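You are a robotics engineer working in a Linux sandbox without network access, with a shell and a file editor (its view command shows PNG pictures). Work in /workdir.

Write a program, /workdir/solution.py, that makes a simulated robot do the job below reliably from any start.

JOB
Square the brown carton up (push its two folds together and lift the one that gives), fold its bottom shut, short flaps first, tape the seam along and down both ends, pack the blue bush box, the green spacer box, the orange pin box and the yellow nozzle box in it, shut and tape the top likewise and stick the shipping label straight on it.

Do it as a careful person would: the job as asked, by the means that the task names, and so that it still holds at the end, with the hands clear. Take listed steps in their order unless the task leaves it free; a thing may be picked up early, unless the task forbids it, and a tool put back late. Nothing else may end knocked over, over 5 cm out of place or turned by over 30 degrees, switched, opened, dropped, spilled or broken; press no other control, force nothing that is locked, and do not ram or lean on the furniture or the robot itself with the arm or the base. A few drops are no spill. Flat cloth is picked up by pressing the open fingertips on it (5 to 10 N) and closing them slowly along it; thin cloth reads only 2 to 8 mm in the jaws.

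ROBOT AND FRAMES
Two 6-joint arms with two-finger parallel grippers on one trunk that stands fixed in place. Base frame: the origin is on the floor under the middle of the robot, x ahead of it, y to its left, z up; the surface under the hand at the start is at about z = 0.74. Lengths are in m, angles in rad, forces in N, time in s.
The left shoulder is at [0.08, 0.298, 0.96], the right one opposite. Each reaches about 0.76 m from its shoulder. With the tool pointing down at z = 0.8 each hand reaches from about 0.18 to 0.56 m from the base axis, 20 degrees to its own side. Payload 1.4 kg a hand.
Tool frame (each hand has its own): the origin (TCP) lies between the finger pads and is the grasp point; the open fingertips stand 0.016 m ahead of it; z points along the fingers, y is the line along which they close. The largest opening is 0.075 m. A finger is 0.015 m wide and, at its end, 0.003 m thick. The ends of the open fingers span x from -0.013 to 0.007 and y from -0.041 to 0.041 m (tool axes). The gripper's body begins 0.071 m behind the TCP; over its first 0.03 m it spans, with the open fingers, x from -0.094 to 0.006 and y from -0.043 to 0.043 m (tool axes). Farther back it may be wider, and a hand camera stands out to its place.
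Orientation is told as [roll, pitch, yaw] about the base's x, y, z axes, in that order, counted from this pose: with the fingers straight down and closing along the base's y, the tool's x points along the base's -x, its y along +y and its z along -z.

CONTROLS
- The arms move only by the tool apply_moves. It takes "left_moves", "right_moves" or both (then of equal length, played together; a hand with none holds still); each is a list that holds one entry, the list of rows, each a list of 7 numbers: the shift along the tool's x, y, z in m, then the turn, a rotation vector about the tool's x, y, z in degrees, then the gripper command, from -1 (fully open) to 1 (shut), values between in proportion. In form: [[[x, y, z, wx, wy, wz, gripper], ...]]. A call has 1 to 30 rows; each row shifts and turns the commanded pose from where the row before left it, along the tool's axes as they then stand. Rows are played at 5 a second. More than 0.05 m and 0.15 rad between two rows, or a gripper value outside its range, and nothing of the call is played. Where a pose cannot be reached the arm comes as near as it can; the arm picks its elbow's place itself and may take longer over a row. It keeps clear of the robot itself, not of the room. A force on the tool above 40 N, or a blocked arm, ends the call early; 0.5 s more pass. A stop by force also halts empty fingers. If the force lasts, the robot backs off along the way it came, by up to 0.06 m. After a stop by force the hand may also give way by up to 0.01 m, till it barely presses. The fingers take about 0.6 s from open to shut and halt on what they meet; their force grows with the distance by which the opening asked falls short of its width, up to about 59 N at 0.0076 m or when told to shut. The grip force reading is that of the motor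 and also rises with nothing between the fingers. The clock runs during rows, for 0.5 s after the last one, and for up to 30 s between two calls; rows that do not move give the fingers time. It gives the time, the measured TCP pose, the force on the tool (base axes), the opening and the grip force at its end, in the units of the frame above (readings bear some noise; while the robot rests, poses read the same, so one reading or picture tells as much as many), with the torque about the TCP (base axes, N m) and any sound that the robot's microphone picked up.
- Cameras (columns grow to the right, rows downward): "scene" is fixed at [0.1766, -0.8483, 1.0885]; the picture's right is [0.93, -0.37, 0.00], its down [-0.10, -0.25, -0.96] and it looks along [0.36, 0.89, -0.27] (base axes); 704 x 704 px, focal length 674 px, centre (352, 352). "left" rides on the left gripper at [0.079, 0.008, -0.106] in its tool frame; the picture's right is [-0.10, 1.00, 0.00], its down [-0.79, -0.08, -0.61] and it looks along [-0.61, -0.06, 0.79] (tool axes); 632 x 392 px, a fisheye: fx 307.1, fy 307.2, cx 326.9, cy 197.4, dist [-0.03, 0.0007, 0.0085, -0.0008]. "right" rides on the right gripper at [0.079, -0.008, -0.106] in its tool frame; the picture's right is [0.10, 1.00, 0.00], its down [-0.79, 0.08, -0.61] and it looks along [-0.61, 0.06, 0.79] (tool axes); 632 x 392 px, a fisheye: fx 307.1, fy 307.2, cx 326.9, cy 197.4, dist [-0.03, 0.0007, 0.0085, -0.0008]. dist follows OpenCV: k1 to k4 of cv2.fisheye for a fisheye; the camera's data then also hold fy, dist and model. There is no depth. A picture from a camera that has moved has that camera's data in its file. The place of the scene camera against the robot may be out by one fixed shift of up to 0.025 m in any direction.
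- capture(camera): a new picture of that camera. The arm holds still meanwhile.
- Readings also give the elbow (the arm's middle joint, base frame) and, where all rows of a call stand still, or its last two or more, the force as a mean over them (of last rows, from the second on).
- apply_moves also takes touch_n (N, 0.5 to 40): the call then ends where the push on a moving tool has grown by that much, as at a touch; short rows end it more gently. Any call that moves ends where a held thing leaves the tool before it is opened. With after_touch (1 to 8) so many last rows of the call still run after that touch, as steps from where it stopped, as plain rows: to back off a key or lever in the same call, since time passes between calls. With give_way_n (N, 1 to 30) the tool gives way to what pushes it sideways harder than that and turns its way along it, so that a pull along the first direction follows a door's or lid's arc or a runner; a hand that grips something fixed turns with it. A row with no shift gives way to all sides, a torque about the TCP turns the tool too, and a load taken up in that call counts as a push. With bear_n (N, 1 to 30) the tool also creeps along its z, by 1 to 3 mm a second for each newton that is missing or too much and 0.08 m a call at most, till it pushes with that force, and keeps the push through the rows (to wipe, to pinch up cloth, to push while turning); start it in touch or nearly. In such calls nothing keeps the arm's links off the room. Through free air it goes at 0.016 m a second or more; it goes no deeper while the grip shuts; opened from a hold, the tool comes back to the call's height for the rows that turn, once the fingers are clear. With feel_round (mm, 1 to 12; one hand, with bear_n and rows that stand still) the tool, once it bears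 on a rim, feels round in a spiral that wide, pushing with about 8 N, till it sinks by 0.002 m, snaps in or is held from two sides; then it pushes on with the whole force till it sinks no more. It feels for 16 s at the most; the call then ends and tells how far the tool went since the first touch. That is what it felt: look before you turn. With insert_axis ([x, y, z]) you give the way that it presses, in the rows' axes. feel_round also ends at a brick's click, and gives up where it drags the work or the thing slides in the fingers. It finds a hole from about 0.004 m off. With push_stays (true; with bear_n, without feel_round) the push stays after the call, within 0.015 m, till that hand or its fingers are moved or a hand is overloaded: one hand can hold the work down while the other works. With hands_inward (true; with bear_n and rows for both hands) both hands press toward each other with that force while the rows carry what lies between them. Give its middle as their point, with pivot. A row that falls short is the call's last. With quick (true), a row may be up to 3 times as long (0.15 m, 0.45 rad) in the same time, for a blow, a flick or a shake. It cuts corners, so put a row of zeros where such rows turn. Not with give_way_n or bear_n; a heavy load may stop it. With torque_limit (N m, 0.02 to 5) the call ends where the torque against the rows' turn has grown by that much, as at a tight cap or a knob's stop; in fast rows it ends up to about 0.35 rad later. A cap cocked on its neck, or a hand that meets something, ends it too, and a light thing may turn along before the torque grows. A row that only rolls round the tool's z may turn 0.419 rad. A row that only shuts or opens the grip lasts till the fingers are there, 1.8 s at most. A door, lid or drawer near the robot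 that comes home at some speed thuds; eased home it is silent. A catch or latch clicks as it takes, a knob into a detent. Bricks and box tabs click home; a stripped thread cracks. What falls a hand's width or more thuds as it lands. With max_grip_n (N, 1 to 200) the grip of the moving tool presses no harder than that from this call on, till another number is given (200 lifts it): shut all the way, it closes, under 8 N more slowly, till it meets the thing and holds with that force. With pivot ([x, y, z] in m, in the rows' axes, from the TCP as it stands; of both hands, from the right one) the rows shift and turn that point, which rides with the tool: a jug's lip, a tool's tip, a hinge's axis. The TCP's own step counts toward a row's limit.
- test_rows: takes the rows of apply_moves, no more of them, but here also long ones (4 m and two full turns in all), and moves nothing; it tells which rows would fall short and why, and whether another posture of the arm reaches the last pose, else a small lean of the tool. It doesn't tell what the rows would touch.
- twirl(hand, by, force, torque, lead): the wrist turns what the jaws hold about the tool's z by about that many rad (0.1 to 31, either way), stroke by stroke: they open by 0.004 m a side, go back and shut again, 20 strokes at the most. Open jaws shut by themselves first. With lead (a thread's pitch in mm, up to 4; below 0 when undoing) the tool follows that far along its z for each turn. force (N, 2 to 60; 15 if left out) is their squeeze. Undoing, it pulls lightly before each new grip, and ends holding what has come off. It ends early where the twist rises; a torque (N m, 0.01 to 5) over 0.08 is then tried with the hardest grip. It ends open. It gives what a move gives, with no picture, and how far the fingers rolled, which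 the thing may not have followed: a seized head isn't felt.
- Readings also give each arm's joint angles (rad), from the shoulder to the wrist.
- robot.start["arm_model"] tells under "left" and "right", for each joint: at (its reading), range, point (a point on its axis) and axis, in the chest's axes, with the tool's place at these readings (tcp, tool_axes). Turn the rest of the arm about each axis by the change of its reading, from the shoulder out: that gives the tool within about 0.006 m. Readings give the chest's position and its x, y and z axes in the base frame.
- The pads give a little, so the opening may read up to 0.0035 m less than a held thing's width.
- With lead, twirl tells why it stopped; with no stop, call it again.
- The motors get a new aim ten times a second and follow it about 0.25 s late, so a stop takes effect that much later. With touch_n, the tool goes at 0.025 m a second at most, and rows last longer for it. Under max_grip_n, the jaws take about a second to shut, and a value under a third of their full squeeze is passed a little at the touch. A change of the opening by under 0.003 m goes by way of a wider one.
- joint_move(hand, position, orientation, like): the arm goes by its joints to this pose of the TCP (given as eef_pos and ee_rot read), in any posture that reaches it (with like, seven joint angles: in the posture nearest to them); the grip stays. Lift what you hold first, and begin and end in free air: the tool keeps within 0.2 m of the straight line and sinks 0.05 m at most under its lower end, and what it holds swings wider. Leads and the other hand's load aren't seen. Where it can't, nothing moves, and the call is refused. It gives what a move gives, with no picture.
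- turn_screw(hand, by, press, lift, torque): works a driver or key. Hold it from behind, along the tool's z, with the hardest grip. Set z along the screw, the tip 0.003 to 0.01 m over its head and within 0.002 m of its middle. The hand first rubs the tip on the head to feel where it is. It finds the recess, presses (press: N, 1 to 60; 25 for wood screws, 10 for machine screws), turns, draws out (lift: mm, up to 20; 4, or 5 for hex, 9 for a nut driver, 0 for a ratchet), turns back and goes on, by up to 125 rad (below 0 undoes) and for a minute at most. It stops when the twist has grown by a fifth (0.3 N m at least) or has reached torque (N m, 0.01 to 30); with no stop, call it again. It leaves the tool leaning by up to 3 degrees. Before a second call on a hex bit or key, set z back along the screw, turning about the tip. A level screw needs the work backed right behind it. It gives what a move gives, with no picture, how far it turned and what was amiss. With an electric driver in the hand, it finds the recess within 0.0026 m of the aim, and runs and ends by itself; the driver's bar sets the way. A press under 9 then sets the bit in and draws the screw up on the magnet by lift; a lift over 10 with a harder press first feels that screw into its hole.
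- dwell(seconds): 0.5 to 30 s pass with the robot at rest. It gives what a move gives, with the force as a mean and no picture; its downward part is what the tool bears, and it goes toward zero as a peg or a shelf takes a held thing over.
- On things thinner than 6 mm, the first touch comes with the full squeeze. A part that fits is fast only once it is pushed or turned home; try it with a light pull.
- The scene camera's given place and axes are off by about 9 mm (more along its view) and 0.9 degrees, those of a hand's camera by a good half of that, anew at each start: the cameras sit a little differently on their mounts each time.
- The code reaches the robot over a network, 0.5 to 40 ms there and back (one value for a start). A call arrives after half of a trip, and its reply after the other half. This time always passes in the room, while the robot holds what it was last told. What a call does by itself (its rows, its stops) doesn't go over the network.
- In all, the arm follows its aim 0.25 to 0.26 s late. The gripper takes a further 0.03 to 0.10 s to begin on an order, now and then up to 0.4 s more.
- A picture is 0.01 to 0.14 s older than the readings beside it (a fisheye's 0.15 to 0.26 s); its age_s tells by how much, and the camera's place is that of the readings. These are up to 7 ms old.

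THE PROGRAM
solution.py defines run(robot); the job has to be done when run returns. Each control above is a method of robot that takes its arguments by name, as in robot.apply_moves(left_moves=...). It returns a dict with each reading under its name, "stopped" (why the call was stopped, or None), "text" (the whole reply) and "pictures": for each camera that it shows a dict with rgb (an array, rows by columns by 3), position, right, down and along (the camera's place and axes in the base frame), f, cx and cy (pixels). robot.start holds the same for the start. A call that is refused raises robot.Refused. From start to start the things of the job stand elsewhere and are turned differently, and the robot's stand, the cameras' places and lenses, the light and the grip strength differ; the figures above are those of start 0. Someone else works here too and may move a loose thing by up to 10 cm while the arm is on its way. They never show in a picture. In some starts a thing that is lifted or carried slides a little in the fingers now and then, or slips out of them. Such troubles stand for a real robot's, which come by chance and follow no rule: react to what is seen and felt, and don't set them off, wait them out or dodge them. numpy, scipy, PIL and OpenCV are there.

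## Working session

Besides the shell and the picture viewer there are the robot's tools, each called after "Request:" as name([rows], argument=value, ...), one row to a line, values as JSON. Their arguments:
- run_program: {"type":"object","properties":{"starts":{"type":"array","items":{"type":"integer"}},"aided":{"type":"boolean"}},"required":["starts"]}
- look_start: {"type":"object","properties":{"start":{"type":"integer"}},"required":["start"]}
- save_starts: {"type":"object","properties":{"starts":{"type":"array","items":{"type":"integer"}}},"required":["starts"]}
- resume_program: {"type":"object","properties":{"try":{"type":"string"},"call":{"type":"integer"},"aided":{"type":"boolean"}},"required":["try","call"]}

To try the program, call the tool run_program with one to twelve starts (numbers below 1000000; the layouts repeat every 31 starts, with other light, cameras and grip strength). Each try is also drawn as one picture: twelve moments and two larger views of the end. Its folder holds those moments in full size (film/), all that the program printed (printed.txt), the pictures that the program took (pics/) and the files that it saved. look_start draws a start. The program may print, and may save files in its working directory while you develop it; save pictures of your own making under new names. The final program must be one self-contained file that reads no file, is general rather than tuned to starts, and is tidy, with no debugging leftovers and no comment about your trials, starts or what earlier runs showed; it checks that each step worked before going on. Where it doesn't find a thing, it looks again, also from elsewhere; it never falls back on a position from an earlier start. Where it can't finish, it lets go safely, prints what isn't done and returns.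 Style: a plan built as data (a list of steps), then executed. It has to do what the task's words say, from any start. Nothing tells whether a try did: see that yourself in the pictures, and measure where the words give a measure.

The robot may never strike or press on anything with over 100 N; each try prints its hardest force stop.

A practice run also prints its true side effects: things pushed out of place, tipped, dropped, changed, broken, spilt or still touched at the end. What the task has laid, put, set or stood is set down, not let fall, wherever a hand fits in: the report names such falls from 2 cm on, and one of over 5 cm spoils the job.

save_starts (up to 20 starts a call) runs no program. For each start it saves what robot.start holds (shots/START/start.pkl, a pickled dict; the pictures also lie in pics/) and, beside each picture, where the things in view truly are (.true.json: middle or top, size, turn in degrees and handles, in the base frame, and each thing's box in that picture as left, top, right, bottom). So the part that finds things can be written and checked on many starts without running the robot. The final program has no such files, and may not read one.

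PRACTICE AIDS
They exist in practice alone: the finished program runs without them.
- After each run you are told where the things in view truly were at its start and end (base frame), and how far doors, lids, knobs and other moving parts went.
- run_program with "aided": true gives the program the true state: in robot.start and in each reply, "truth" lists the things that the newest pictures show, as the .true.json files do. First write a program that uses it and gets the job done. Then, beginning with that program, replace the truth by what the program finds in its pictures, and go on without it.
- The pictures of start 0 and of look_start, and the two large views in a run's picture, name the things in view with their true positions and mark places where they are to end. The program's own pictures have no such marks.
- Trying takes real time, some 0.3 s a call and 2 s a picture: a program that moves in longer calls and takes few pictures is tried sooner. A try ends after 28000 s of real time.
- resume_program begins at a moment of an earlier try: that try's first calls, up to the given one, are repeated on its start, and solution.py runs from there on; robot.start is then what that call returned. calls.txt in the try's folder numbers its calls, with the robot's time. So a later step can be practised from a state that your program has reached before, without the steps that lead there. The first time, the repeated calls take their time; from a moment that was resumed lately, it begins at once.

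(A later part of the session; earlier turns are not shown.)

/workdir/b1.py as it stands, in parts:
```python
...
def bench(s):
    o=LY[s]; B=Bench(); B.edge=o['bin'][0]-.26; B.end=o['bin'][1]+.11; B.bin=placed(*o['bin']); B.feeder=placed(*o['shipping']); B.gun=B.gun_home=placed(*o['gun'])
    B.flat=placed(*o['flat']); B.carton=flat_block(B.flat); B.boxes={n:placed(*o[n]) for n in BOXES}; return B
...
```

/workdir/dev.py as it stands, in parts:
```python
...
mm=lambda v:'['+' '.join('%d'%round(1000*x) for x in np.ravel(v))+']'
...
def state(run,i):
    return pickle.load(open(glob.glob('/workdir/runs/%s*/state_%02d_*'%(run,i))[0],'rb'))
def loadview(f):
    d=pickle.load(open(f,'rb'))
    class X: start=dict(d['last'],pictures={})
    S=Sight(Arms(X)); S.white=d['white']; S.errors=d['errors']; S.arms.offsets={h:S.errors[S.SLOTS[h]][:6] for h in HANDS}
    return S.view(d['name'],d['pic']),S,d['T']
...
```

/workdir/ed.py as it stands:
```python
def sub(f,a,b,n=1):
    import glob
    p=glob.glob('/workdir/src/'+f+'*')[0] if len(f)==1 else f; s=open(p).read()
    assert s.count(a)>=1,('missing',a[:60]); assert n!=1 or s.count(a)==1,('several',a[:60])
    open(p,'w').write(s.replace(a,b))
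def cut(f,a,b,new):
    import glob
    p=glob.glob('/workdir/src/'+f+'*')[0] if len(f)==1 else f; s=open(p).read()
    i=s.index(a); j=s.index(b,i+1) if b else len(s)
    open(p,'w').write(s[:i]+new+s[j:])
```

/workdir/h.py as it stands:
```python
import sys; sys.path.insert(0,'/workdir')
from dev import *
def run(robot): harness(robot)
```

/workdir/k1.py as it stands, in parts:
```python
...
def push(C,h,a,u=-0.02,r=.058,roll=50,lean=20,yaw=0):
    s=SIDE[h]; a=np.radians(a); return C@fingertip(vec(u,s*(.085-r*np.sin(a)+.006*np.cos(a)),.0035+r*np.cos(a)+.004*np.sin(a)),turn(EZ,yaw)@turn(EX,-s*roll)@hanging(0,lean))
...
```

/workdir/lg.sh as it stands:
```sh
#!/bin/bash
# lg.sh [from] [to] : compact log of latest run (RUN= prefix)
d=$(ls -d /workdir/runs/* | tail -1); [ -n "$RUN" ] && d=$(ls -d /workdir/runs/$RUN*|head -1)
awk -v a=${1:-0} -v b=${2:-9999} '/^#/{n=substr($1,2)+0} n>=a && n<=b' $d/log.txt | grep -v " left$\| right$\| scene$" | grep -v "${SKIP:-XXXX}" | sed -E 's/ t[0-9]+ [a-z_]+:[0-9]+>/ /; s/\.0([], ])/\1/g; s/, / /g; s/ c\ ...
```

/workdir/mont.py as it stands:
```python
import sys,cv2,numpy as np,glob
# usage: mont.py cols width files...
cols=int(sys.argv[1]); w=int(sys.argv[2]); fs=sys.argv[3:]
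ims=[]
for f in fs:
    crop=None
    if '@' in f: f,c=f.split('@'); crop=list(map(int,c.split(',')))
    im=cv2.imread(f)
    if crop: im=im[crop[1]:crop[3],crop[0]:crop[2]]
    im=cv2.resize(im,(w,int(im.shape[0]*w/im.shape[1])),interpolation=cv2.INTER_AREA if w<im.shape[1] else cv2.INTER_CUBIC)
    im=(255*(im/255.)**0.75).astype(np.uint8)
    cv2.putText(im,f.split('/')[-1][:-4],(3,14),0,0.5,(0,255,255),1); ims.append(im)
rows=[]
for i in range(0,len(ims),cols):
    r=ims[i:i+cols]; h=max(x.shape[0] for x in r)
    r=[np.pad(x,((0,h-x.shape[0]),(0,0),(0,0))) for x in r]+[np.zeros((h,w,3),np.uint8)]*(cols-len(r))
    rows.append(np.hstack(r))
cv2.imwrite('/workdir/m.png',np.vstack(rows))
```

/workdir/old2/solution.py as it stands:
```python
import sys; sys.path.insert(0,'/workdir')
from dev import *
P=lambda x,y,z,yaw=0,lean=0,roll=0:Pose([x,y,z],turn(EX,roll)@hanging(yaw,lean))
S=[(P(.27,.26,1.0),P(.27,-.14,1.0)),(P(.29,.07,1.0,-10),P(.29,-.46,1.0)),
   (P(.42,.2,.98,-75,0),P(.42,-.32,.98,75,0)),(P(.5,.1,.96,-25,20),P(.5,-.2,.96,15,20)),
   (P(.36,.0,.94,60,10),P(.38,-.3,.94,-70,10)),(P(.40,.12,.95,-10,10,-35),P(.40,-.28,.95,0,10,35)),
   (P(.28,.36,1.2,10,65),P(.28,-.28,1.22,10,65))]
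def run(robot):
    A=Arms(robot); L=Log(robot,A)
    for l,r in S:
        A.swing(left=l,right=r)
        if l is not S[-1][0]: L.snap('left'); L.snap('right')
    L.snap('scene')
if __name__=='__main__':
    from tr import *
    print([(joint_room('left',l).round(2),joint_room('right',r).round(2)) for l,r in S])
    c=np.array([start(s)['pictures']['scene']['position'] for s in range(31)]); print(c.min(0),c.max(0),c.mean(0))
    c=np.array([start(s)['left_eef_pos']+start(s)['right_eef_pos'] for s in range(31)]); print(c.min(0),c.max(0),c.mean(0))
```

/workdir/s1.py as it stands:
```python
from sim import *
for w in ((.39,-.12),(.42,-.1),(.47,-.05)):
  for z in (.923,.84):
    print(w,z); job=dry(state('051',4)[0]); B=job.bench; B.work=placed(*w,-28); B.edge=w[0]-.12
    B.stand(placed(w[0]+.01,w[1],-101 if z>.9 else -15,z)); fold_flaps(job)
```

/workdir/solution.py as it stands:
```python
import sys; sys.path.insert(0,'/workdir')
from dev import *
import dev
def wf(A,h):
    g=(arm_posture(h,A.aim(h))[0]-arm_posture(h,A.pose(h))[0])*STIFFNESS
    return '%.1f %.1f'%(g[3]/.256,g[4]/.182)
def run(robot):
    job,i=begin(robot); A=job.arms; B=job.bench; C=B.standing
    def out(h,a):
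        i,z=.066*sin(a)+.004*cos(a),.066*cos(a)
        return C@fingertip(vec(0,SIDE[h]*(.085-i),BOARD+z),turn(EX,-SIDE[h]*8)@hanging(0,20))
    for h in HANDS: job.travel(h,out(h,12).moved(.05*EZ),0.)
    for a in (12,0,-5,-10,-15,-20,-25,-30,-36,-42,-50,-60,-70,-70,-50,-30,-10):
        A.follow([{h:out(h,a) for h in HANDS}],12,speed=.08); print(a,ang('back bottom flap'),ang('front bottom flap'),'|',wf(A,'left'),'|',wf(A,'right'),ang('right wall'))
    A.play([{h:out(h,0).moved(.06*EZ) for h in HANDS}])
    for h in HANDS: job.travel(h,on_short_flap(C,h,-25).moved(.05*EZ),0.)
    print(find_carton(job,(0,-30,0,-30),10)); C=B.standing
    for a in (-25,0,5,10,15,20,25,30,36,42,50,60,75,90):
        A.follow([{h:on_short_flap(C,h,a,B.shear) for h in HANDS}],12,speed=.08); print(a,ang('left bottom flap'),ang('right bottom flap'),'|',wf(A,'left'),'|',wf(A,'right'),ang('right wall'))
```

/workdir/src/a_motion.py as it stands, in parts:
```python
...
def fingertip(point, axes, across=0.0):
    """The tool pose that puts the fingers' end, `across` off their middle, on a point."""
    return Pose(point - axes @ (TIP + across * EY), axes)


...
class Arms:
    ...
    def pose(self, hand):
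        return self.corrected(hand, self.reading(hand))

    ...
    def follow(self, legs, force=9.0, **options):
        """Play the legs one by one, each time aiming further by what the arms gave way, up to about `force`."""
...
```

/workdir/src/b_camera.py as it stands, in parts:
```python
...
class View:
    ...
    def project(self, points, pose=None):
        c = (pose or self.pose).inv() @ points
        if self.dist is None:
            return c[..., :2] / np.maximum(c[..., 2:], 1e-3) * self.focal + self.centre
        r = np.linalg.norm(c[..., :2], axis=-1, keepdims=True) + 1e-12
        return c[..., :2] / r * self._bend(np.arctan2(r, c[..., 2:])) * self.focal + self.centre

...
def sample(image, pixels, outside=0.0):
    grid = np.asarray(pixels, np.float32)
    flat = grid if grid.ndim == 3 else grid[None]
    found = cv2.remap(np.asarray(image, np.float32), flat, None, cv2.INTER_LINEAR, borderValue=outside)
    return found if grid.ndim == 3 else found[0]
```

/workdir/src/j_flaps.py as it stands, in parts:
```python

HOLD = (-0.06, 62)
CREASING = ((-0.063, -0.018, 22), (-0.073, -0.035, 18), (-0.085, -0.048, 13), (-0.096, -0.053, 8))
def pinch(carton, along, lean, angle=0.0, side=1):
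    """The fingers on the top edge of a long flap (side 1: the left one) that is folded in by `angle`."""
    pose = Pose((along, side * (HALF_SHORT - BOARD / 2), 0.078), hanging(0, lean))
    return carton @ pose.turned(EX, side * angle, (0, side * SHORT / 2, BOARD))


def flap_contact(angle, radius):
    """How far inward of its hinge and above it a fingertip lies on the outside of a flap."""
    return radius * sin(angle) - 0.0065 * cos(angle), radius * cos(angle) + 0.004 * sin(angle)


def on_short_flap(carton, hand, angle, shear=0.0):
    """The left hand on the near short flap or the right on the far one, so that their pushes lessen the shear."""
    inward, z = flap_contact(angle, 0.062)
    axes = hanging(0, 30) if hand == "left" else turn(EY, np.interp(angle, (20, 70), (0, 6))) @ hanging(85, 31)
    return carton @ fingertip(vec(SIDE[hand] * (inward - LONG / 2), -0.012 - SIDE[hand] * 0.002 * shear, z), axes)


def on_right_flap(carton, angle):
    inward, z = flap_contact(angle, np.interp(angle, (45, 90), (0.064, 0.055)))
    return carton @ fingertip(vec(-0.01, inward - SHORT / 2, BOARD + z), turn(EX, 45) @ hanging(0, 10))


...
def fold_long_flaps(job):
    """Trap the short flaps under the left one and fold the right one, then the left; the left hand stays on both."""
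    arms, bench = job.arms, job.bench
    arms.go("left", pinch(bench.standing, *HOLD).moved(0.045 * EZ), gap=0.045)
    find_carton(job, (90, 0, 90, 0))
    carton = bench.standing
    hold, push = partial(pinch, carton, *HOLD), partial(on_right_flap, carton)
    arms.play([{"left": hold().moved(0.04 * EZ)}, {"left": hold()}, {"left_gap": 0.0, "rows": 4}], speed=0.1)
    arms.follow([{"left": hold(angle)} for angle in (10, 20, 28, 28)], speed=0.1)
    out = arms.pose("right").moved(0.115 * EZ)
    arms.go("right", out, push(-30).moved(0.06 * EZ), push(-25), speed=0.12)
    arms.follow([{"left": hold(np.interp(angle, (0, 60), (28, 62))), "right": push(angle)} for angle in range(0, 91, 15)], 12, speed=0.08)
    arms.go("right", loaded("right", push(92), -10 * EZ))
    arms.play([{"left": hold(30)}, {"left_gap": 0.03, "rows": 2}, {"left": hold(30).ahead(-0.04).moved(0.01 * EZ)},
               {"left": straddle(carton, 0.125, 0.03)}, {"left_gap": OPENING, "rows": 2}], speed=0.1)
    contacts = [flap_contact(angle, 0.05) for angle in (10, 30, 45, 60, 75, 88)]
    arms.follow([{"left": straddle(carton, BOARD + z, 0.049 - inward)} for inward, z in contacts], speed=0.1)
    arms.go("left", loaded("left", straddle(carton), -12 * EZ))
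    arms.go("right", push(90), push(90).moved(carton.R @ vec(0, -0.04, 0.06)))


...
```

Request:
resume_program(try="052_start1", call=128, aided=true)

```text
start 1: the program ran to its end; ended at 241 s after 39 calls; force stops 0; side effects: pk carton left bottom is still touched; pk carton right bottom is still touched; picture: runs/055_start1/film.png
truly, at the start (base frame, m): brown carton middle [0.4, -0.095, 0.742], turned -90.0 degrees; blue bush box middle [0.31, 0.274, 0.759], turned 6.0 degrees; brown carton inside top [0.355, -0.095, 0.828], turned -90.0 degrees; green spacer box middle [0.295, 0.195, 0.757], turned -87.0 degrees; orange pin box middle [0.35, 0.132, 0.755], turned 84.0 degrees; yellow nozzle box middle [0.468, 0.174, 0.758], turned -122.0 degrees; shipping label middle [0.57, 0.155, 0.815], turned -90.0 degrees; brown carton left bottom flap middle [0.31, -0.06, 0.749], turned to 0.0 degrees (shut 90.0, open 0.0); brown carton front bottom flap middle [0.306, -0.095, 0.742], turned to 0.0 degrees (shut 90.0, open 0.0); brown carton left wall middle [0.4, -0.06, 0.749], turned to 2.0 degrees (shut 90.0, open 0.0); brown carton back bottom flap middle [0.306, -0.265, 0.752], turned to 0.0 degrees (shut 90.0, open 0.0); brown carton back wall middle [0.4, -0.265, 0.752], turned to 178.0 degrees (shut 90.0, open 0.0); brown carton left top flap middle [0.49, -0.06, 0.749], turned to 0.0 degrees (shut 90.0, open 0.0); brown carton front top flap middle [0.494, -0.095, 0.742], turned to 0.0 degrees (shut 90.0, open 0.0); brown carton right bottom flap middle [0.31, -0.3, 0.745], turned to -0.0 degrees (shut 90.0, open 0.0); notes bin middle [0.47, 0.365, 0.802], turned -90.0 degrees
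truly, at the end (base frame, m): brown carton middle [0.358, -0.193, 0.876], turned -29.0 degrees; blue bush box middle [0.31, 0.273, 0.759], turned 12.0 degrees; brown carton inside top [0.4, -0.117, 0.921], turned -29.0 degrees; green spacer box middle [0.263, 0.431, 0.757], turned -90.0 degrees; orange pin box middle [0.35, 0.132, 0.755], turned 84.0 degrees; yellow nozzle box middle [0.468, 0.174, 0.758], turned -122.0 degrees; shipping label middle [0.57, 0.155, 0.815], turned -90.0 degrees; brown carton left bottom flap middle [0.333, -0.082, 0.92], turned to 94.1 degrees (shut 90.0, open 0.0); brown carton right bottom flap middle [0.473, -0.155, 0.924], turned to 89.6 degrees (shut 90.0, open 0.0); brown carton left wall middle [0.297, -0.059, 0.876], turned to 87.8 degrees (shut 90.0, open 0.0); brown carton right wall middle [0.51, -0.178, 0.876], turned to 87.8 degrees (shut 90.0, open 0.0); brown carton front bottom flap middle [0.346, -0.214, 0.963], turned to -34.4 degrees (shut 90.0, open 0.0); brown carton back wall middle [0.448, -0.044, 0.876], turned to 92.2 degrees (shut 90.0, open 0.0); brown carton back bottom flap middle [0.461, -0.022, 0.962], turned to -36.6 degrees (shut 90.0, open 0.0); brown carton left top flap middle [0.297, -0.059, 0.787], turned to 0.0 degrees (shut 90.0, open 0.0); brown carton right top flap middle [0.51, -0.178, 0.787], turned to -0.0 degrees (shut 90.0, open 0.0)
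truly, parts that move: brown carton left bottom flap turns from 90 (shut) to 0 (open) degrees: 0 at the start, 0 to 94.1 on the way, 94.1 at the end; brown carton front bottom flap turns from 90 (shut) to 0 (open) degrees: 0 at the start, -69.9 to 0 on the way, -34.4 at the end; brown carton left wall turns from 90 (shut) to 0 (open) degrees: 2 at the start, 2 to 87.8 on the way, 87.8 at the end; brown carton back bottom flap turns from 90 (shut) to 0 (open) degrees: 0 at the start, -74.4 to 0.2 on the way, -36.6 at the end; brown carton back wall turns from 90 (shut) to 0 (open) degrees: 178 at the start, 92.2 to 178 on the way, 92.2 at the end; brown carton left top flap turns from 90 (shut) to 0 (open) degrees: 0 at the start, 0 to 0 on the way, 0 at the end; brown carton front top flap turns from 90 (shut) to 0 (open) degrees: 0 at the start, -1.3 to 1.1 on the way, -0.5 at the end; brown carton right bottom flap turns from 90 (shut) to 0 (open) degrees: -0 at the start, -0 to 89.6 on the way, 89.6 at the end
from 052_start1/state_05_128_199.1.pk 0.0006
12 0.2 -0.1 | 0.3 -0.6 | -0.2 -0.1 86.3
0 -1.9 -1.6 | 0.3 0.2 | 0.3 0.1 86.2
-5 -4.3 -4.3 | 1.6 0.9 | 0.7 0.8 86.5
-10 -8.0 -7.9 | 1.8 1.1 | 1.1 1.2 86.3
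-15 -12.6 -9.1 | 2.7 2.1 | 2.0 2.2 86.8
-20 -19.4 -12.0 | 2.0 3.2 | 2.2 2.4 86.7
-25 -21.5 -15.8 | 1.9 3.9 | 3.0 3.2 86.7
-30 -22.2 -20.3 | 1.1 4.7 | 3.3 3.3 86.9
-36 -25.8 -26.8 | 0.8 5.8 | 4.2 4.4 87.0
-42 -36.0 -36.8 | 0.6 6.7 | 4.4 4.6 87.0
-50 -47.9 -45.9 | 1.2 6.6 | 4.0 4.3 87.0
-60 -58.9 -57.5 | 0.9 6.2 | 3.8 3.8 87.0
-70 -73.4 -69.9 | 0.5 5.5 | 3.7 2.6 87.0
-70 -74.4 -69.5 | 0.6 4.6 | 3.2 2.6 87.0
-50 -56.8 -54.3 | 0.5 2.3 | 1.8 1.5 86.9
-30 -36.7 -35.6 | 0.4 0.2 | 0.3 0.3 86.9
-10 -36.7 -34.5 | -0.4 -0.4 | 0.0 0.2 86.9
[ -0.12  -32.852  -0.158 -34.456]
-25 -0.0 0.1 | -0.3 0.4 | -0.2 0.1 86.9
0 4.5 3.7 | 0.0 0.1 | 0.3 0.0 86.6
5 6.2 6.6 | -1.2 0.4 | 1.1 -0.4 85.7
10 10.1 9.4 | -2.1 0.8 | 1.5 -0.9 85.2
15 11.3 13.2 | -2.9 1.5 | 2.5 -1.5 82.3
20 14.1 14.4 | -3.6 1.4 | 2.8 -2.3 82.4
25 23.3 18.7 | -4.3 1.8 | 3.9 -3.4 82.3
30 27.8 27.0 | -4.0 2.2 | 4.1 -3.8 82.3
36 35.7 36.6 | -4.6 2.3 | 4.2 -3.2 82.3
42 42.8 46.6 | -4.6 2.2 | 3.3 -2.7 82.4
50 49.0 55.5 | -3.0 1.7 | 2.7 -2.6 83.6
60 59.1 63.0 | -2.6 1.8 | 2.4 -2.3 83.6
75 78.1 77.0 | -1.8 1.7 | 2.5 -2.6 83.7
90 94.1 89.6 | -0.1 0.2 | 1.1 -1.3 87.8
```

```bash
cd /workdir && python3 - <<'E'
from ed import *
sub('j','''    return carton @ fingertip(vec(SIDE[hand] * (inward - LONG / 2), -0.012 - SIDE[hand] * 0.002 * shear, z), axes)''','''    y = -0.012 - SIDE[hand] * (0.0015 * shear + np.interp(angle, (12, 36), (0.007, 0.002)))
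    return carton @ fingertip(vec(SIDE[hand] * (inward - LONG / 2), y, z), axes)''')
cut('j','    arms.follow([{"left": hold(np','    arms.go("right", loaded','''    arms.follow([{"left": hold(angle)} for angle in (38, 48, 56)], speed=0.1)
    arms.follow([{"left": hold(56), "right": push(angle)} for angle in (0, 10, 20, 30, 45, 60, 75, 90)], 12, speed=0.08)
''')
sub('j','HOLD = (-0.06, 62)','HOLD = (-0.08, 70)')
sub('j','vec(-0.01, inward - SHORT / 2','vec(-0.02, inward - SHORT / 2')
E
python3 s1.py; cp h.py solution.py
```

```text
(0.39, -0.12) 0.923
(0.39, -0.12) 0.84
   fold_short_flaps 88 l.body[-3, 0]
   fold_short_flaps 88 l.body[8, 0]
   fold_long_flaps 113 l.stand[7, 0]
(0.42, -0.1) 0.923
(0.42, -0.1) 0.84
(0.47, -0.05) 0.923
   fold_long_flaps 105 r.reach[-4, 0, 0]
(0.47, -0.05) 0.84
```

Request:
resume_program(try="052_start1", call=128, aided=true)

```text
start 1: the program ran to its end; ended at 261 s after 52 calls; force stops 0; side effects: pk carton back bottom is still touched; picture: runs/056_start1/film.png
truly, at the start (base frame, m): brown carton middle [0.4, -0.095, 0.742], turned -90.0 degrees; blue bush box middle [0.31, 0.274, 0.759], turned 6.0 degrees; brown carton inside top [0.355, -0.095, 0.828], turned -90.0 degrees; green spacer box middle [0.295, 0.195, 0.757], turned -87.0 degrees; orange pin box middle [0.35, 0.132, 0.755], turned 84.0 degrees; yellow nozzle box middle [0.468, 0.174, 0.758], turned -122.0 degrees; shipping label middle [0.57, 0.155, 0.815], turned -90.0 degrees; brown carton left bottom flap middle [0.31, -0.06, 0.749], turned to 0.0 degrees (shut 90.0, open 0.0); brown carton front bottom flap middle [0.306, -0.095, 0.742], turned to 0.0 degrees (shut 90.0, open 0.0); brown carton left wall middle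 [0.4, -0.06, 0.749], turned to 2.0 degrees (shut 90.0, open 0.0); brown carton back bottom flap middle [0.306, -0.265, 0.752], turned to 0.0 degrees (shut 90.0, open 0.0); brown carton back wall middle [0.4, -0.265, 0.752], turned to 178.0 degrees (shut 90.0, open 0.0); brown carton left top flap middle [0.49, -0.06, 0.749], turned to 0.0 degrees (shut 90.0, open 0.0); brown carton front top flap middle [0.494, -0.095, 0.742], turned to 0.0 degrees (shut 90.0, open 0.0); brown carton right bottom flap middle [0.31, -0.3, 0.745], turned to -0.0 degrees (shut 90.0, open 0.0); notes bin middle [0.47, 0.365, 0.802], turned -90.0 degrees
truly, at the end (base frame, m): brown carton middle [0.4, -0.148, 0.876], turned -5.0 degrees; blue bush box middle [0.31, 0.273, 0.759], turned 12.0 degrees; brown carton inside top [0.408, -0.061, 0.921], turned -5.0 degrees; green spacer box middle [0.263, 0.431, 0.757], turned -90.0 degrees; shipping label middle [0.57, 0.155, 0.815], turned -90.0 degrees; brown carton left bottom flap middle [0.326, -0.052, 0.916], turned to 99.3 degrees (shut 90.0, open 0.0); brown carton left wall middle [0.283, -0.05, 0.876], turned to 92.1 degrees (shut 90.0, open 0.0); brown carton front bottom flap middle [0.4, -0.149, 0.97], turned to -1.3 degrees (shut 90.0, open 0.0); brown carton back bottom flap middle [0.405, -0.017, 0.927], turned to 90.3 degrees (shut 90.0, open 0.0); brown carton back wall middle [0.409, 0.026, 0.876], turned to 87.9 degrees (shut 90.0, open 0.0); brown carton left top flap middle [0.283, -0.05, 0.786], turned to -0.0 degrees (shut 90.0, open 0.0); brown carton right bottom flap middle [0.483, -0.07, 0.923], turned to 90.0 degrees (shut 90.0, open 0.0); brown carton front top flap middle [0.4, -0.149, 0.783], turned to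 -1.5 degrees (shut 90.0, open 0.0); brown carton back top flap middle [0.409, 0.022, 0.783], turned to 5.1 degrees (shut 90.0, open 0.0); brown carton right wall middle [0.526, -0.072, 0.876], turned to 92.1 degrees (shut 90.0, open 0.0); brown carton right top flap middle [0.526, -0.072, 0.786], turned to -0.0 degrees (shut 90.0, open 0.0)
truly, parts that move: brown carton left bottom flap turns from 90 (shut) to 0 (open) degrees: 0 at the start, 0 to 166.5 on the way, 99.3 at the end; brown carton front bottom flap turns from 90 (shut) to 0 (open) degrees: 0 at the start, -1.4 to 7.8 on the way, -1.3 at the end; brown carton left wall turns from 90 (shut) to 0 (open) degrees: 2 at the start, 2 to 92.2 on the way, 92.1 at the end; brown carton back bottom flap turns from 90 (shut) to 0 (open) degrees: 0 at the start, 0 to 90.3 on the way, 90.3 at the end; brown carton back wall turns from 90 (shut) to 0 (open) degrees: 178 at the start, 87.8 to 178 on the way, 87.9 at the end; brown carton left top flap turns from 90 (shut) to 0 (open) degrees: 0 at the start, 0 to 0 on the way, -0 at the end; brown carton front top flap turns from 90 (shut) to 0 (open) degrees: 0 at the start, -9.2 to 3.7 on the way, -1.5 at the end; brown carton right bottom flap turns from 90 (shut) to 0 (open) degrees: -0 at the start, -0 to 96.2 on the way, 90 at the end
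from 052_start1/state_05_128_199.1.pk 0.0006
ok 5 fold_flaps #180 t261 c[400 -148 876] t90 in[408 -61 921] y-5.0 bbf=90 btf=5 lbf=99 rbf=90 rw=92
```

```bash
cd /workdir && W=200 ./lg.sh 135 250 | sed -E 's/\|([lr]) \[[-0-9 ]*\] /\1/g'
```

```text
#135 :88 lF[-3 4 -4] rF[6 1 1] in[388 -113 921] y-29 lbf=4 rbf=3 rw=86
#136 :88 lF[-5 5 -1] rF[-2 -3 -2] in[389 -113 921] y-28 lbf=11 rbf=10 rw=86
#137 :88 lF[-6 6 -1] rF[7 -2 1] in[391 -117 921] y-27 lbf=16 rbf=18 rw=86
#138 :88 lF[-4 -1 4] rF[7 -2 4] in[392 -118 921] y-28 lbf=29 rbf=32 rw=87
#139 :88 lF[-3 -1 4] rF[6 0 3] in[406 -127 921] y-28 lbf=40 rbf=59 rw=90
#140 :88 lF[-3 2 5] rF[4 -1 2] in[406 -127 921] y-28 lbf=52 rbf=69 rw=90
#141 :88 lF[-4 2 6] rF[2 -1 3] in[406 -127 921] y-28 lbf=67 rbf=77 rw=90
#142 :88 lF[-2 2 5] rF[4 -1 4] in[406 -127 921] y-28 lbf=90 rbf=87 rw=90
#143 :88 lF[-4 4 4] rF[3 -1 3] in[406 -127 921] y-28 lbf=104 rbf=96 rw=90
#144 :91 lF[-1 2 3] in[407 -125 921] y-28 lbf=118 rbf=96 rw=90
#145 :91 lF[0 2 2] in[404 -123 921] y-27 lbf=140 rbf=96 rw=91
#146 :91 lF[0 3 1] in[401 -121 921] y-26 lbf=153 rbf=96 rw=92
#147 :91 lF[2 0 0] in[400 -120 921] y-26 lbf=164 rbf=96 rw=92
#148 :91 lF[-1 1 0] in[400 -120 921] y-26 lbf=166 rbf=96 rw=92
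#149 :92 lF[2 -5 2] in[400 -120 921] y-26 lbf=100 rbf=96 rw=92
#150 :98 lF[1 -2 2] w45 in[400 -120 921] y-26 lbf=100 rbf=96 rw=92
   fit card [396 -123] [-26 -3 90 -0 90 -0 -1 0 0 0] a0.91 n345
#154 :102 lF[1 0 0] w2.7 in[400 -120 921] y-26 lbf=100 rbf=96 rw=92
#155 :103 lF[2 1 1] w2.7 in[399 -121 921] y-26 bbf=10 lbf=100 rbf=96 rw=91
#156 :103 lF[1 3 0] w2.7 in[399 -121 921] y-26 bbf=20 lbf=100 rbf=96 rw=91
#157 :103 lF[1 0 3] w2.7 in[398 -122 921] y-26 bbf=28 lbf=100 rbf=96 rw=91
#158 :103 lF[0 1 0] w2.7 in[398 -122 921] y-26 bbf=28 lbf=100 rbf=96 rw=90
#159 :105 rF[1 -1 1] in[398 -122 921] y-26 bbf=28 lbf=100 rbf=84 rw=91
#160 :106 lF[0 0 4] w2.7 in[400 -124 921] y-26 bbf=38 lbf=100 rbf=84 rw=91
#161 :106 lF[-1 2 1] w2.7 in[402 -125 921] y-26 bbf=48 lbf=100 rbf=85 rw=92
#162 :106 lF[-1 2 2] w2.7 in[403 -126 921] y-26 bbf=56 lbf=100 rbf=86 rw=92
#163 :107 lF[0 2 2] w2.7 rF[-1 0 -1] in[404 -125 921] y-26 bbf=57 lbf=100 rbf=86 rw=92
#164 :107 lF[1 2 0] w2.7 rF[-1 -3 1] in[404 -121 921] y-25 bbf=57 fbf=3 lbf=100 rbf=86 rw=92
#165 :107 lF[2 4 0] w2.7 rF[-3 -5 3] in[408 -112 921] y-23 bbf=57 fbf=5 ftf=-3 lbf=100 rbf=86 rw=92
#166 :107 lF[1 13 0] w2.7 rF[-4 -11 6] c[379 -181 876] t89 in[409 -100 922] y-20 bbf=57 fbf=6 ftf=-8 lbf=100 rbf=87 rw=92
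#167 :107 lF[3 10 0] w2.9 rF[-4 -13 4] c[385 -173 876] t88 in[411 -92 924] y-18 bbf=58 fbf=6 ftf=-5 lbf=100 rbf=88 rw=91
#168 :107 lF[5 20 1] w2.9 rF[-6 -20 8] c[391 -163 876] t87 in[414 -82 925] y-16 bbf=58 fbf=6 ftf=-9 lbf=100 rbf=88 rw=90
#169 :107 lF[5 21 0] w2.9 rF[-5 -21 4] c[399 -151 876] t85 in[418 -71 928] y-13 bbf=60 fbf=8 ftf=-5 lbf=100 rbf=87 rw=92
#170 :108 rF[-6 -19 24] c[397 -156 876] t84 in[417 -76 929] y-14 bbf=60 lbf=100 rbf=87 rw=92
#171 :109 lF[-1 1 0] w75 in[411 -70 921] y-9 bbf=31 lbf=99 rbf=82 rw=92
#172 :112 lF[-2 3 3] w75 in[413 -71 921] y-9 bbf=33 lbf=99 rbf=82 rw=92
#173 :112 lF[2 4 6] w75 in[412 -73 921] y-9 bbf=35 ftf=2 lbf=99 rbf=82 rw=92
#174 :112 lF[3 2 6] w75 in[407 -73 921] y-6 bbf=57 btf=-2 ftf=4 lbf=99 rbf=86 rw=92
#175 :112 lF[0 1 6] w75 in[406 -72 921] y-6 bbf=74 ftf=4 lbf=99 rbf=88 rw=92
#176 :112 lF[0 3 4] w75 in[406 -70 921] y-6 bbf=89 lbf=99 rbf=90 rw=92
#177 :112 lF[0 0 8] w75 in[406 -70 921] y-6 bbf=90 lbf=99 rbf=90 rw=92
#178 :113 lF[-1 0 15] w75 in[406 -69 921] y-6 bbf=90 lbf=99 rbf=90 rw=92
#179 :114 rF[0 0 -3] in[408 -61 921] y-5 bbf=90 btf=5 lbf=99 rbf=90 rw=92
#180 t261 :3 in[408 -61 921] y-5 bbf=90 btf=5 lbf=99 rbf=90 rw=92
```

```bash
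cd /workdir && python3 - <<'E'
from ed import *
sub('j','HOLD = (-0.08, 70)','HOLD = (-0.098, 82)')
sub('j','flap_contact(angle, 0.062)','flap_contact(angle, 0.059)')
sub('j','''{"left": hold(56), "right": push(angle)} for angle in (0, 10, 20, 30, 45, 60, 75, 90)], 12, speed=0.08)''','''{"left": hold(np.interp(angle, (20, 50), (56, 34))), "right": push(angle)}
                 for angle in (0, 10, 20, 30, 45, 60, 75, 90)], speed=0.08)''')
sub('j','HALF_SHORT - BOARD / 2), 0.078)','HALF_SHORT - BOARD / 2), 0.076)')
E
python3 s1.py; cp h.py solution.py
```

```text
(0.39, -0.12) 0.923
(0.39, -0.12) 0.84
   fold_short_flaps 88 l.body[-2, 0]
   fold_short_flaps 88 l.body[8, 0]
   fold_long_flaps 106 l.stand[7, 0]
   fold_long_flaps 107 l.stand[7, 0]
   fold_long_flaps 107 l.stand[7, 0]
   fold_long_flaps 107 l.stand[7, 0]
   fold_long_flaps 110 l.body[-6, 2]
   fold_long_flaps 114 l.stand[7, 0]
(0.42, -0.1) 0.923
(0.42, -0.1) 0.84
(0.47, -0.05) 0.923
   fold_long_flaps 105 r.reach[-4, 0, 0]
(0.47, -0.05) 0.84
```

Request:
resume_program(try="052_start1", call=128, aided=true)

```text
start 1: the program ran to its end; ended at 263 s after 53 calls; force stops 0; side effects: pk carton back bottom is still touched; pk carton front bottom is still touched; picture: runs/057_start1/film.png
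truly, at the start (base frame, m): brown carton middle [0.4, -0.095, 0.742], turned -90.0 degrees; blue bush box middle [0.31, 0.274, 0.759], turned 6.0 degrees; brown carton inside top [0.355, -0.095, 0.828], turned -90.0 degrees; green spacer box middle [0.295, 0.195, 0.757], turned -87.0 degrees; orange pin box middle [0.35, 0.132, 0.755], turned 84.0 degrees; yellow nozzle box middle [0.468, 0.174, 0.758], turned -122.0 degrees; shipping label middle [0.57, 0.155, 0.815], turned -90.0 degrees; brown carton left bottom flap middle [0.31, -0.06, 0.749], turned to 0.0 degrees (shut 90.0, open 0.0); brown carton front bottom flap middle [0.306, -0.095, 0.742], turned to 0.0 degrees (shut 90.0, open 0.0); brown carton left wall middle [0.4, -0.06, 0.749], turned to 2.0 degrees (shut 90.0, open 0.0); brown carton back bottom flap middle [0.306, -0.265, 0.752], turned to 0.0 degrees (shut 90.0, open 0.0); brown carton back wall middle [0.4, -0.265, 0.752], turned to 178.0 degrees (shut 90.0, open 0.0); brown carton left top flap middle [0.49, -0.06, 0.749], turned to 0.0 degrees (shut 90.0, open 0.0); brown carton front top flap middle [0.494, -0.095, 0.742], turned to 0.0 degrees (shut 90.0, open 0.0); brown carton right bottom flap middle [0.31, -0.3, 0.745], turned to -0.0 degrees (shut 90.0, open 0.0); notes bin middle [0.47, 0.365, 0.802], turned -90.0 degrees
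truly, at the end (base frame, m): brown carton middle [0.359, -0.2, 0.876], turned -27.0 degrees; blue bush box middle [0.31, 0.273, 0.759], turned 12.0 degrees; brown carton inside top [0.398, -0.123, 0.921], turned -27.0 degrees; green spacer box middle [0.263, 0.431, 0.757], turned -90.0 degrees; shipping label middle [0.57, 0.155, 0.815], turned -90.0 degrees; brown carton left bottom flap middle [0.326, -0.084, 0.916], turned to 98.8 degrees (shut 90.0, open 0.0); brown carton left wall middle [0.287, -0.066, 0.876], turned to 91.8 degrees (shut 90.0, open 0.0); brown carton front bottom flap middle [0.378, -0.162, 0.927], turned to 90.3 degrees (shut 90.0, open 0.0); brown carton back bottom flap middle [0.413, -0.082, 0.927], turned to 90.3 degrees (shut 90.0, open 0.0); brown carton back wall middle [0.433, -0.043, 0.876], turned to 88.2 degrees (shut 90.0, open 0.0); brown carton right bottom flap middle [0.465, -0.159, 0.923], turned to 90.0 degrees (shut 90.0, open 0.0); brown carton left top flap middle [0.287, -0.066, 0.786], turned to -0.0 degrees (shut 90.0, open 0.0); brown carton back top flap middle [0.433, -0.044, 0.783], turned to 0.7 degrees (shut 90.0, open 0.0); brown carton front top flap middle [0.36, -0.197, 0.783], turned to 4.8 degrees (shut 90.0, open 0.0); brown carton right wall middle [0.504, -0.177, 0.876], turned to 91.8 degrees (shut 90.0, open 0.0); brown carton right top flap middle [0.504, -0.177, 0.786], turned to -0.0 degrees (shut 90.0, open 0.0)
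truly, parts that move: brown carton left bottom flap turns from 90 (shut) to 0 (open) degrees: 0 at the start, 0 to 165.4 on the way, 98.8 at the end; brown carton front bottom flap turns from 90 (shut) to 0 (open) degrees: 0 at the start, -1.1 to 90.3 on the way, 90.3 at the end; brown carton left wall turns from 90 (shut) to 0 (open) degrees: 2 at the start, 2 to 92.2 on the way, 91.8 at the end; brown carton back bottom flap turns from 90 (shut) to 0 (open) degrees: 0 at the start, 0 to 90.3 on the way, 90.3 at the end; brown carton back wall turns from 90 (shut) to 0 (open) degrees: 178 at the start, 87.8 to 178 on the way, 88.2 at the end; brown carton left top flap turns from 90 (shut) to 0 (open) degrees: 0 at the start, 0 to 0 on the way, -0 at the end; brown carton front top flap turns from 90 (shut) to 0 (open) degrees: 0 at the start, -2.2 to 5 on the way, 4.8 at the end; brown carton right bottom flap turns from 90 (shut) to 0 (open) degrees: -0 at the start, -0 to 96.5 on the way, 90 at the end
from 052_start1/state_05_128_199.1.pk 0.0006
ok 5 fold_flaps #181 t263 c[359 -200 876] t90 in[398 -123 921] y-27.0 bbf=90 fbf=90 ftf=5 lbf=99 rbf=90 rw=92
```

```bash
cd /workdir && echo './lg.sh "$@" | sed -E "s/\|([lr]) \[[-0-9 ]*\] /\1/g"' > lf.sh; chmod +x lf.sh; W=200 ./lf.sh 138 141;  W=200 ./lf.sh 160 250
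```

```text
#138 :88 lF[-3 -2 4] rF[7 -2 3] in[392 -116 921] y-28 lbf=30 rbf=30 rw=86
#139 :88 lF[-8 7 0] rF[5 -1 2] in[404 -124 921] y-28 lbf=40 rbf=58 rw=91
#140 :88 lF[-6 6 2] rF[4 -1 3] in[404 -125 921] y-28 lbf=54 rbf=68 rw=91
#141 :88 lF[-7 6 4] rF[4 -1 4] in[404 -125 921] y-28 lbf=70 rbf=77 rw=91
#160 :106 lF[-1 0 5] w2.9 c[357 -202 877] t89 in[397 -126 923] y-28 bbf=37 lbf=99 rbf=83 rw=92
#161 :106 lF[0 0 1] w2.9 c[359 -202 876] t89 in[399 -126 923] y-28 bbf=47 lbf=99 rbf=85 rw=92
#162 :106 lF[-1 1 3] w2.9 c[360 -200 876] t89 in[399 -123 922] y-27 bbf=56 lbf=99 rbf=86 rw=92
#163 :107 lF[0 0 2] w2.7 rF[-2 -1 -1] c[361 -199 876] t89 in[399 -122 922] y-27 bbf=56 lbf=99 rbf=86 rw=92
#164 :107 lF[0 1 1] w2.7 rF[-2 -2 -1] in[401 -116 922] y-26 bbf=57 fbf=2 lbf=99 rbf=86 rw=92
#165 :107 lF[1 3 0] w2.9 rF[-1 -4 3] in[405 -111 921] y-25 bbf=58 fbf=7 lbf=99 rbf=87 rw=92
#166 :107 lF[1 5 -1] w2.9 rF[0 -7 6] in[405 -106 921] y-24 bbf=52 fbf=14 lbf=99 rbf=86 rw=92
#167 :107 lF[3 0 0] w2.9 rF[-1 -4 6] in[404 -104 921] y-23 bbf=41 fbf=30 ftf=-2 lbf=99 rbf=86 rw=91
#168 :107 lF[5 -2 0] w2.9 rF[-1 -2 8] in[402 -108 921] y-24 bbf=36 fbf=50 lbf=99 rbf=88 rw=90
#169 :107 lF[2 2 1] w2.9 rF[-1 -2 6] in[400 -117 921] y-26 bbf=36 fbf=69 ftf=3 lbf=99 rbf=89 rw=91
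#170 :107 lF[2 5 1] w2.9 rF[-2 -1 5] in[400 -120 921] y-27 bbf=36 fbf=85 ftf=4 lbf=99 rbf=90 rw=92
#171 :109 rF[1 -1 11] in[398 -123 921] y-27 bbf=35 fbf=90 ftf=5 lbf=99 rbf=90 rw=92
#172 :110 lF[-2 1 -1] w74.7 in[398 -123 921] y-27 bbf=29 fbf=90 ftf=5 lbf=99 rbf=90 rw=92
#173 :113 lF[0 -2 2] w74.7 in[398 -123 921] y-27 bbf=29 fbf=90 ftf=5 lbf=99 rbf=90 rw=92
#174 :113 lF[0 2 0] w74.7 in[398 -123 921] y-27 bbf=29 fbf=90 ftf=5 lbf=99 rbf=90 rw=92
#175 :113 lF[0 5 1] w74.9 in[398 -123 921] y-27 bbf=34 fbf=90 ftf=5 lbf=99 rbf=90 rw=92
#176 :113 lF[-1 6 6] w75 in[398 -123 921] y-27 bbf=50 fbf=90 ftf=5 lbf=99 rbf=90 rw=92
#177 :113 lF[1 4 8] w75 in[398 -123 921] y-27 bbf=67 fbf=90 ftf=5 lbf=99 rbf=90 rw=92
#178 :113 lF[0 -1 7] w74.7 in[398 -123 921] y-27 bbf=90 fbf=90 ftf=5 lbf=99 rbf=90 rw=92
#179 :114 lF[0 1 16] w74.7 in[398 -123 921] y-27 bbf=90 fbf=90 ftf=5 lbf=99 rbf=90 rw=92
#180 :115 rF[1 0 -2] in[398 -123 921] y-27 bbf=90 fbf=90 ftf=5 lbf=99 rbf=90 rw=92
#181 t263 :3 in[398 -123 921] y-27 bbf=90 fbf=90 ftf=5 lbf=99 rbf=90 rw=92
```

```bash
cd /workdir && cat > t4.py <<'E'
from dev import *
job=state('044_start1',1)[0]; G=job.bench.gun; print(G.p,G.yaw)
ims=[]
for f in sorted(glob.glob('runs/044_start1/v0*.pkl'))[:13]:
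    v,S,T=loadview(f)
    if v.name!='right': continue
    S.errors=job.sight.errors; S.aim(v); c=G.inv()@v.pose.p; print(f,mm(c))
    if np.linalg.norm(c[:2]-(.1,0))<.33:
        x,y=np.meshgrid(np.arange(-.08,.32,.0007),np.arange(.12,-.1,-.0007)); P=G@np.dstack([x,y,0*x+.03])
        im=(255*(sample(v.rgb,v.project(P))[...,::-1]/255)**.7).astype(np.uint8).copy()
        for X in np.arange(-.05,.31,.05):
            for Y in np.arange(-.05,.11,.05): cv2.circle(im,(int((X+.08)/.0007),int((.12-Y)/.0007)),1,(0,255,0),-1)
        ims.append(im)
cv2.imwrite('z.png',np.vstack(ims[:2]))
E
python3 t4.py; ls runs/036*/*scene.png; python3 mont.py 3 420 z.png runs/035*/04_scene.png@0,0,520,520 runs/034*/01_scene.png@0,0,520,520
```

```text
[ 0.334 -0.54   0.74 ] 10.847980360391608
runs/044_start1/v003.pkl [-71 411 366]
runs/044_start1/v006.pkl [-104 41 356]
runs/044_start1/v009.pkl [92 122 342]
runs/044_start1/v012.pkl [113 283 292]
runs/044_start1/v015.pkl [63 322 293]
runs/044_start1/v018.pkl [2 204 280]
runs/036_start0/00_scene.png
runs/036_start0/01_scene.png
runs/036_start0/02_scene.png
runs/036_start0/03_scene.png
runs/036_start0/04_scene.png
runs/036_start0/05_scene.png
runs/036_start0/06_scene.png[ WARN:0@0.022] global loadsave.cpp:275 findDecoder imread_('runs/035*/04_scene.png'): can't open/read file: check file path/integrity
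Traceback (most recent call last):
  File "/workdir/mont.py", line 9, in <module>
    if crop: im=im[crop[1]:crop[3],crop[0]:crop[2]]
                ~~^^^^^^^^^^^^^^^^^^^^^^^^^^^^^^^^^
TypeError: 'NoneType' object is not subscriptable
```

View /workdir/m.png

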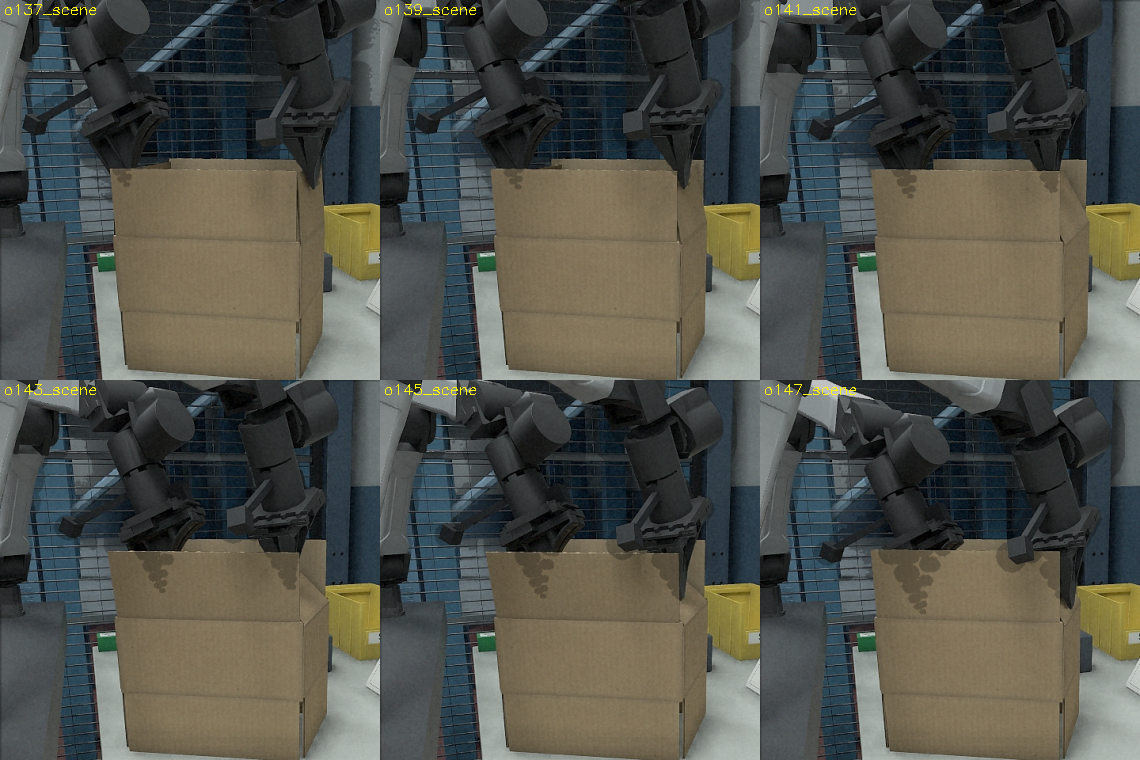

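```bash
cd /workdir && sed -i '2a import os; os.system("rm -f /workdir/m.png")' mont.py; python3 mont.py 3 460 z.png runs/035_start0/04_scene.png@0,0,520,520 runs/034_start0/01_scene.png@0,0,520,520
```

```text
[ WARN:0@0.035] global loadsave.cpp:275 findDecoder imread_('runs/035_start0/04_scene.png'): can't open/read file: check file path/integrity
Traceback (most recent call last):
  File "/workdir/mont.py", line 10, in <module>
    if crop: im=im[crop[1]:crop[3],crop[0]:crop[2]]
                ~~^^^^^^^^^^^^^^^^^^^^^^^^^^^^^^^^^
TypeError: 'NoneType' object is not subscriptable
```

View /workdir/m.png

```text
The path /workdir/m.png does not exist. Please provide a valid path.
```

```bash
cd /workdir && python3 mont.py 3 460 z.png runs/035_start0/pics/156_scene.png@0,0,520,520 $(ls runs/034_start0/pics/*scene.png | sed -n 2p)@0,0,520,520
```

```text
(no output)
```

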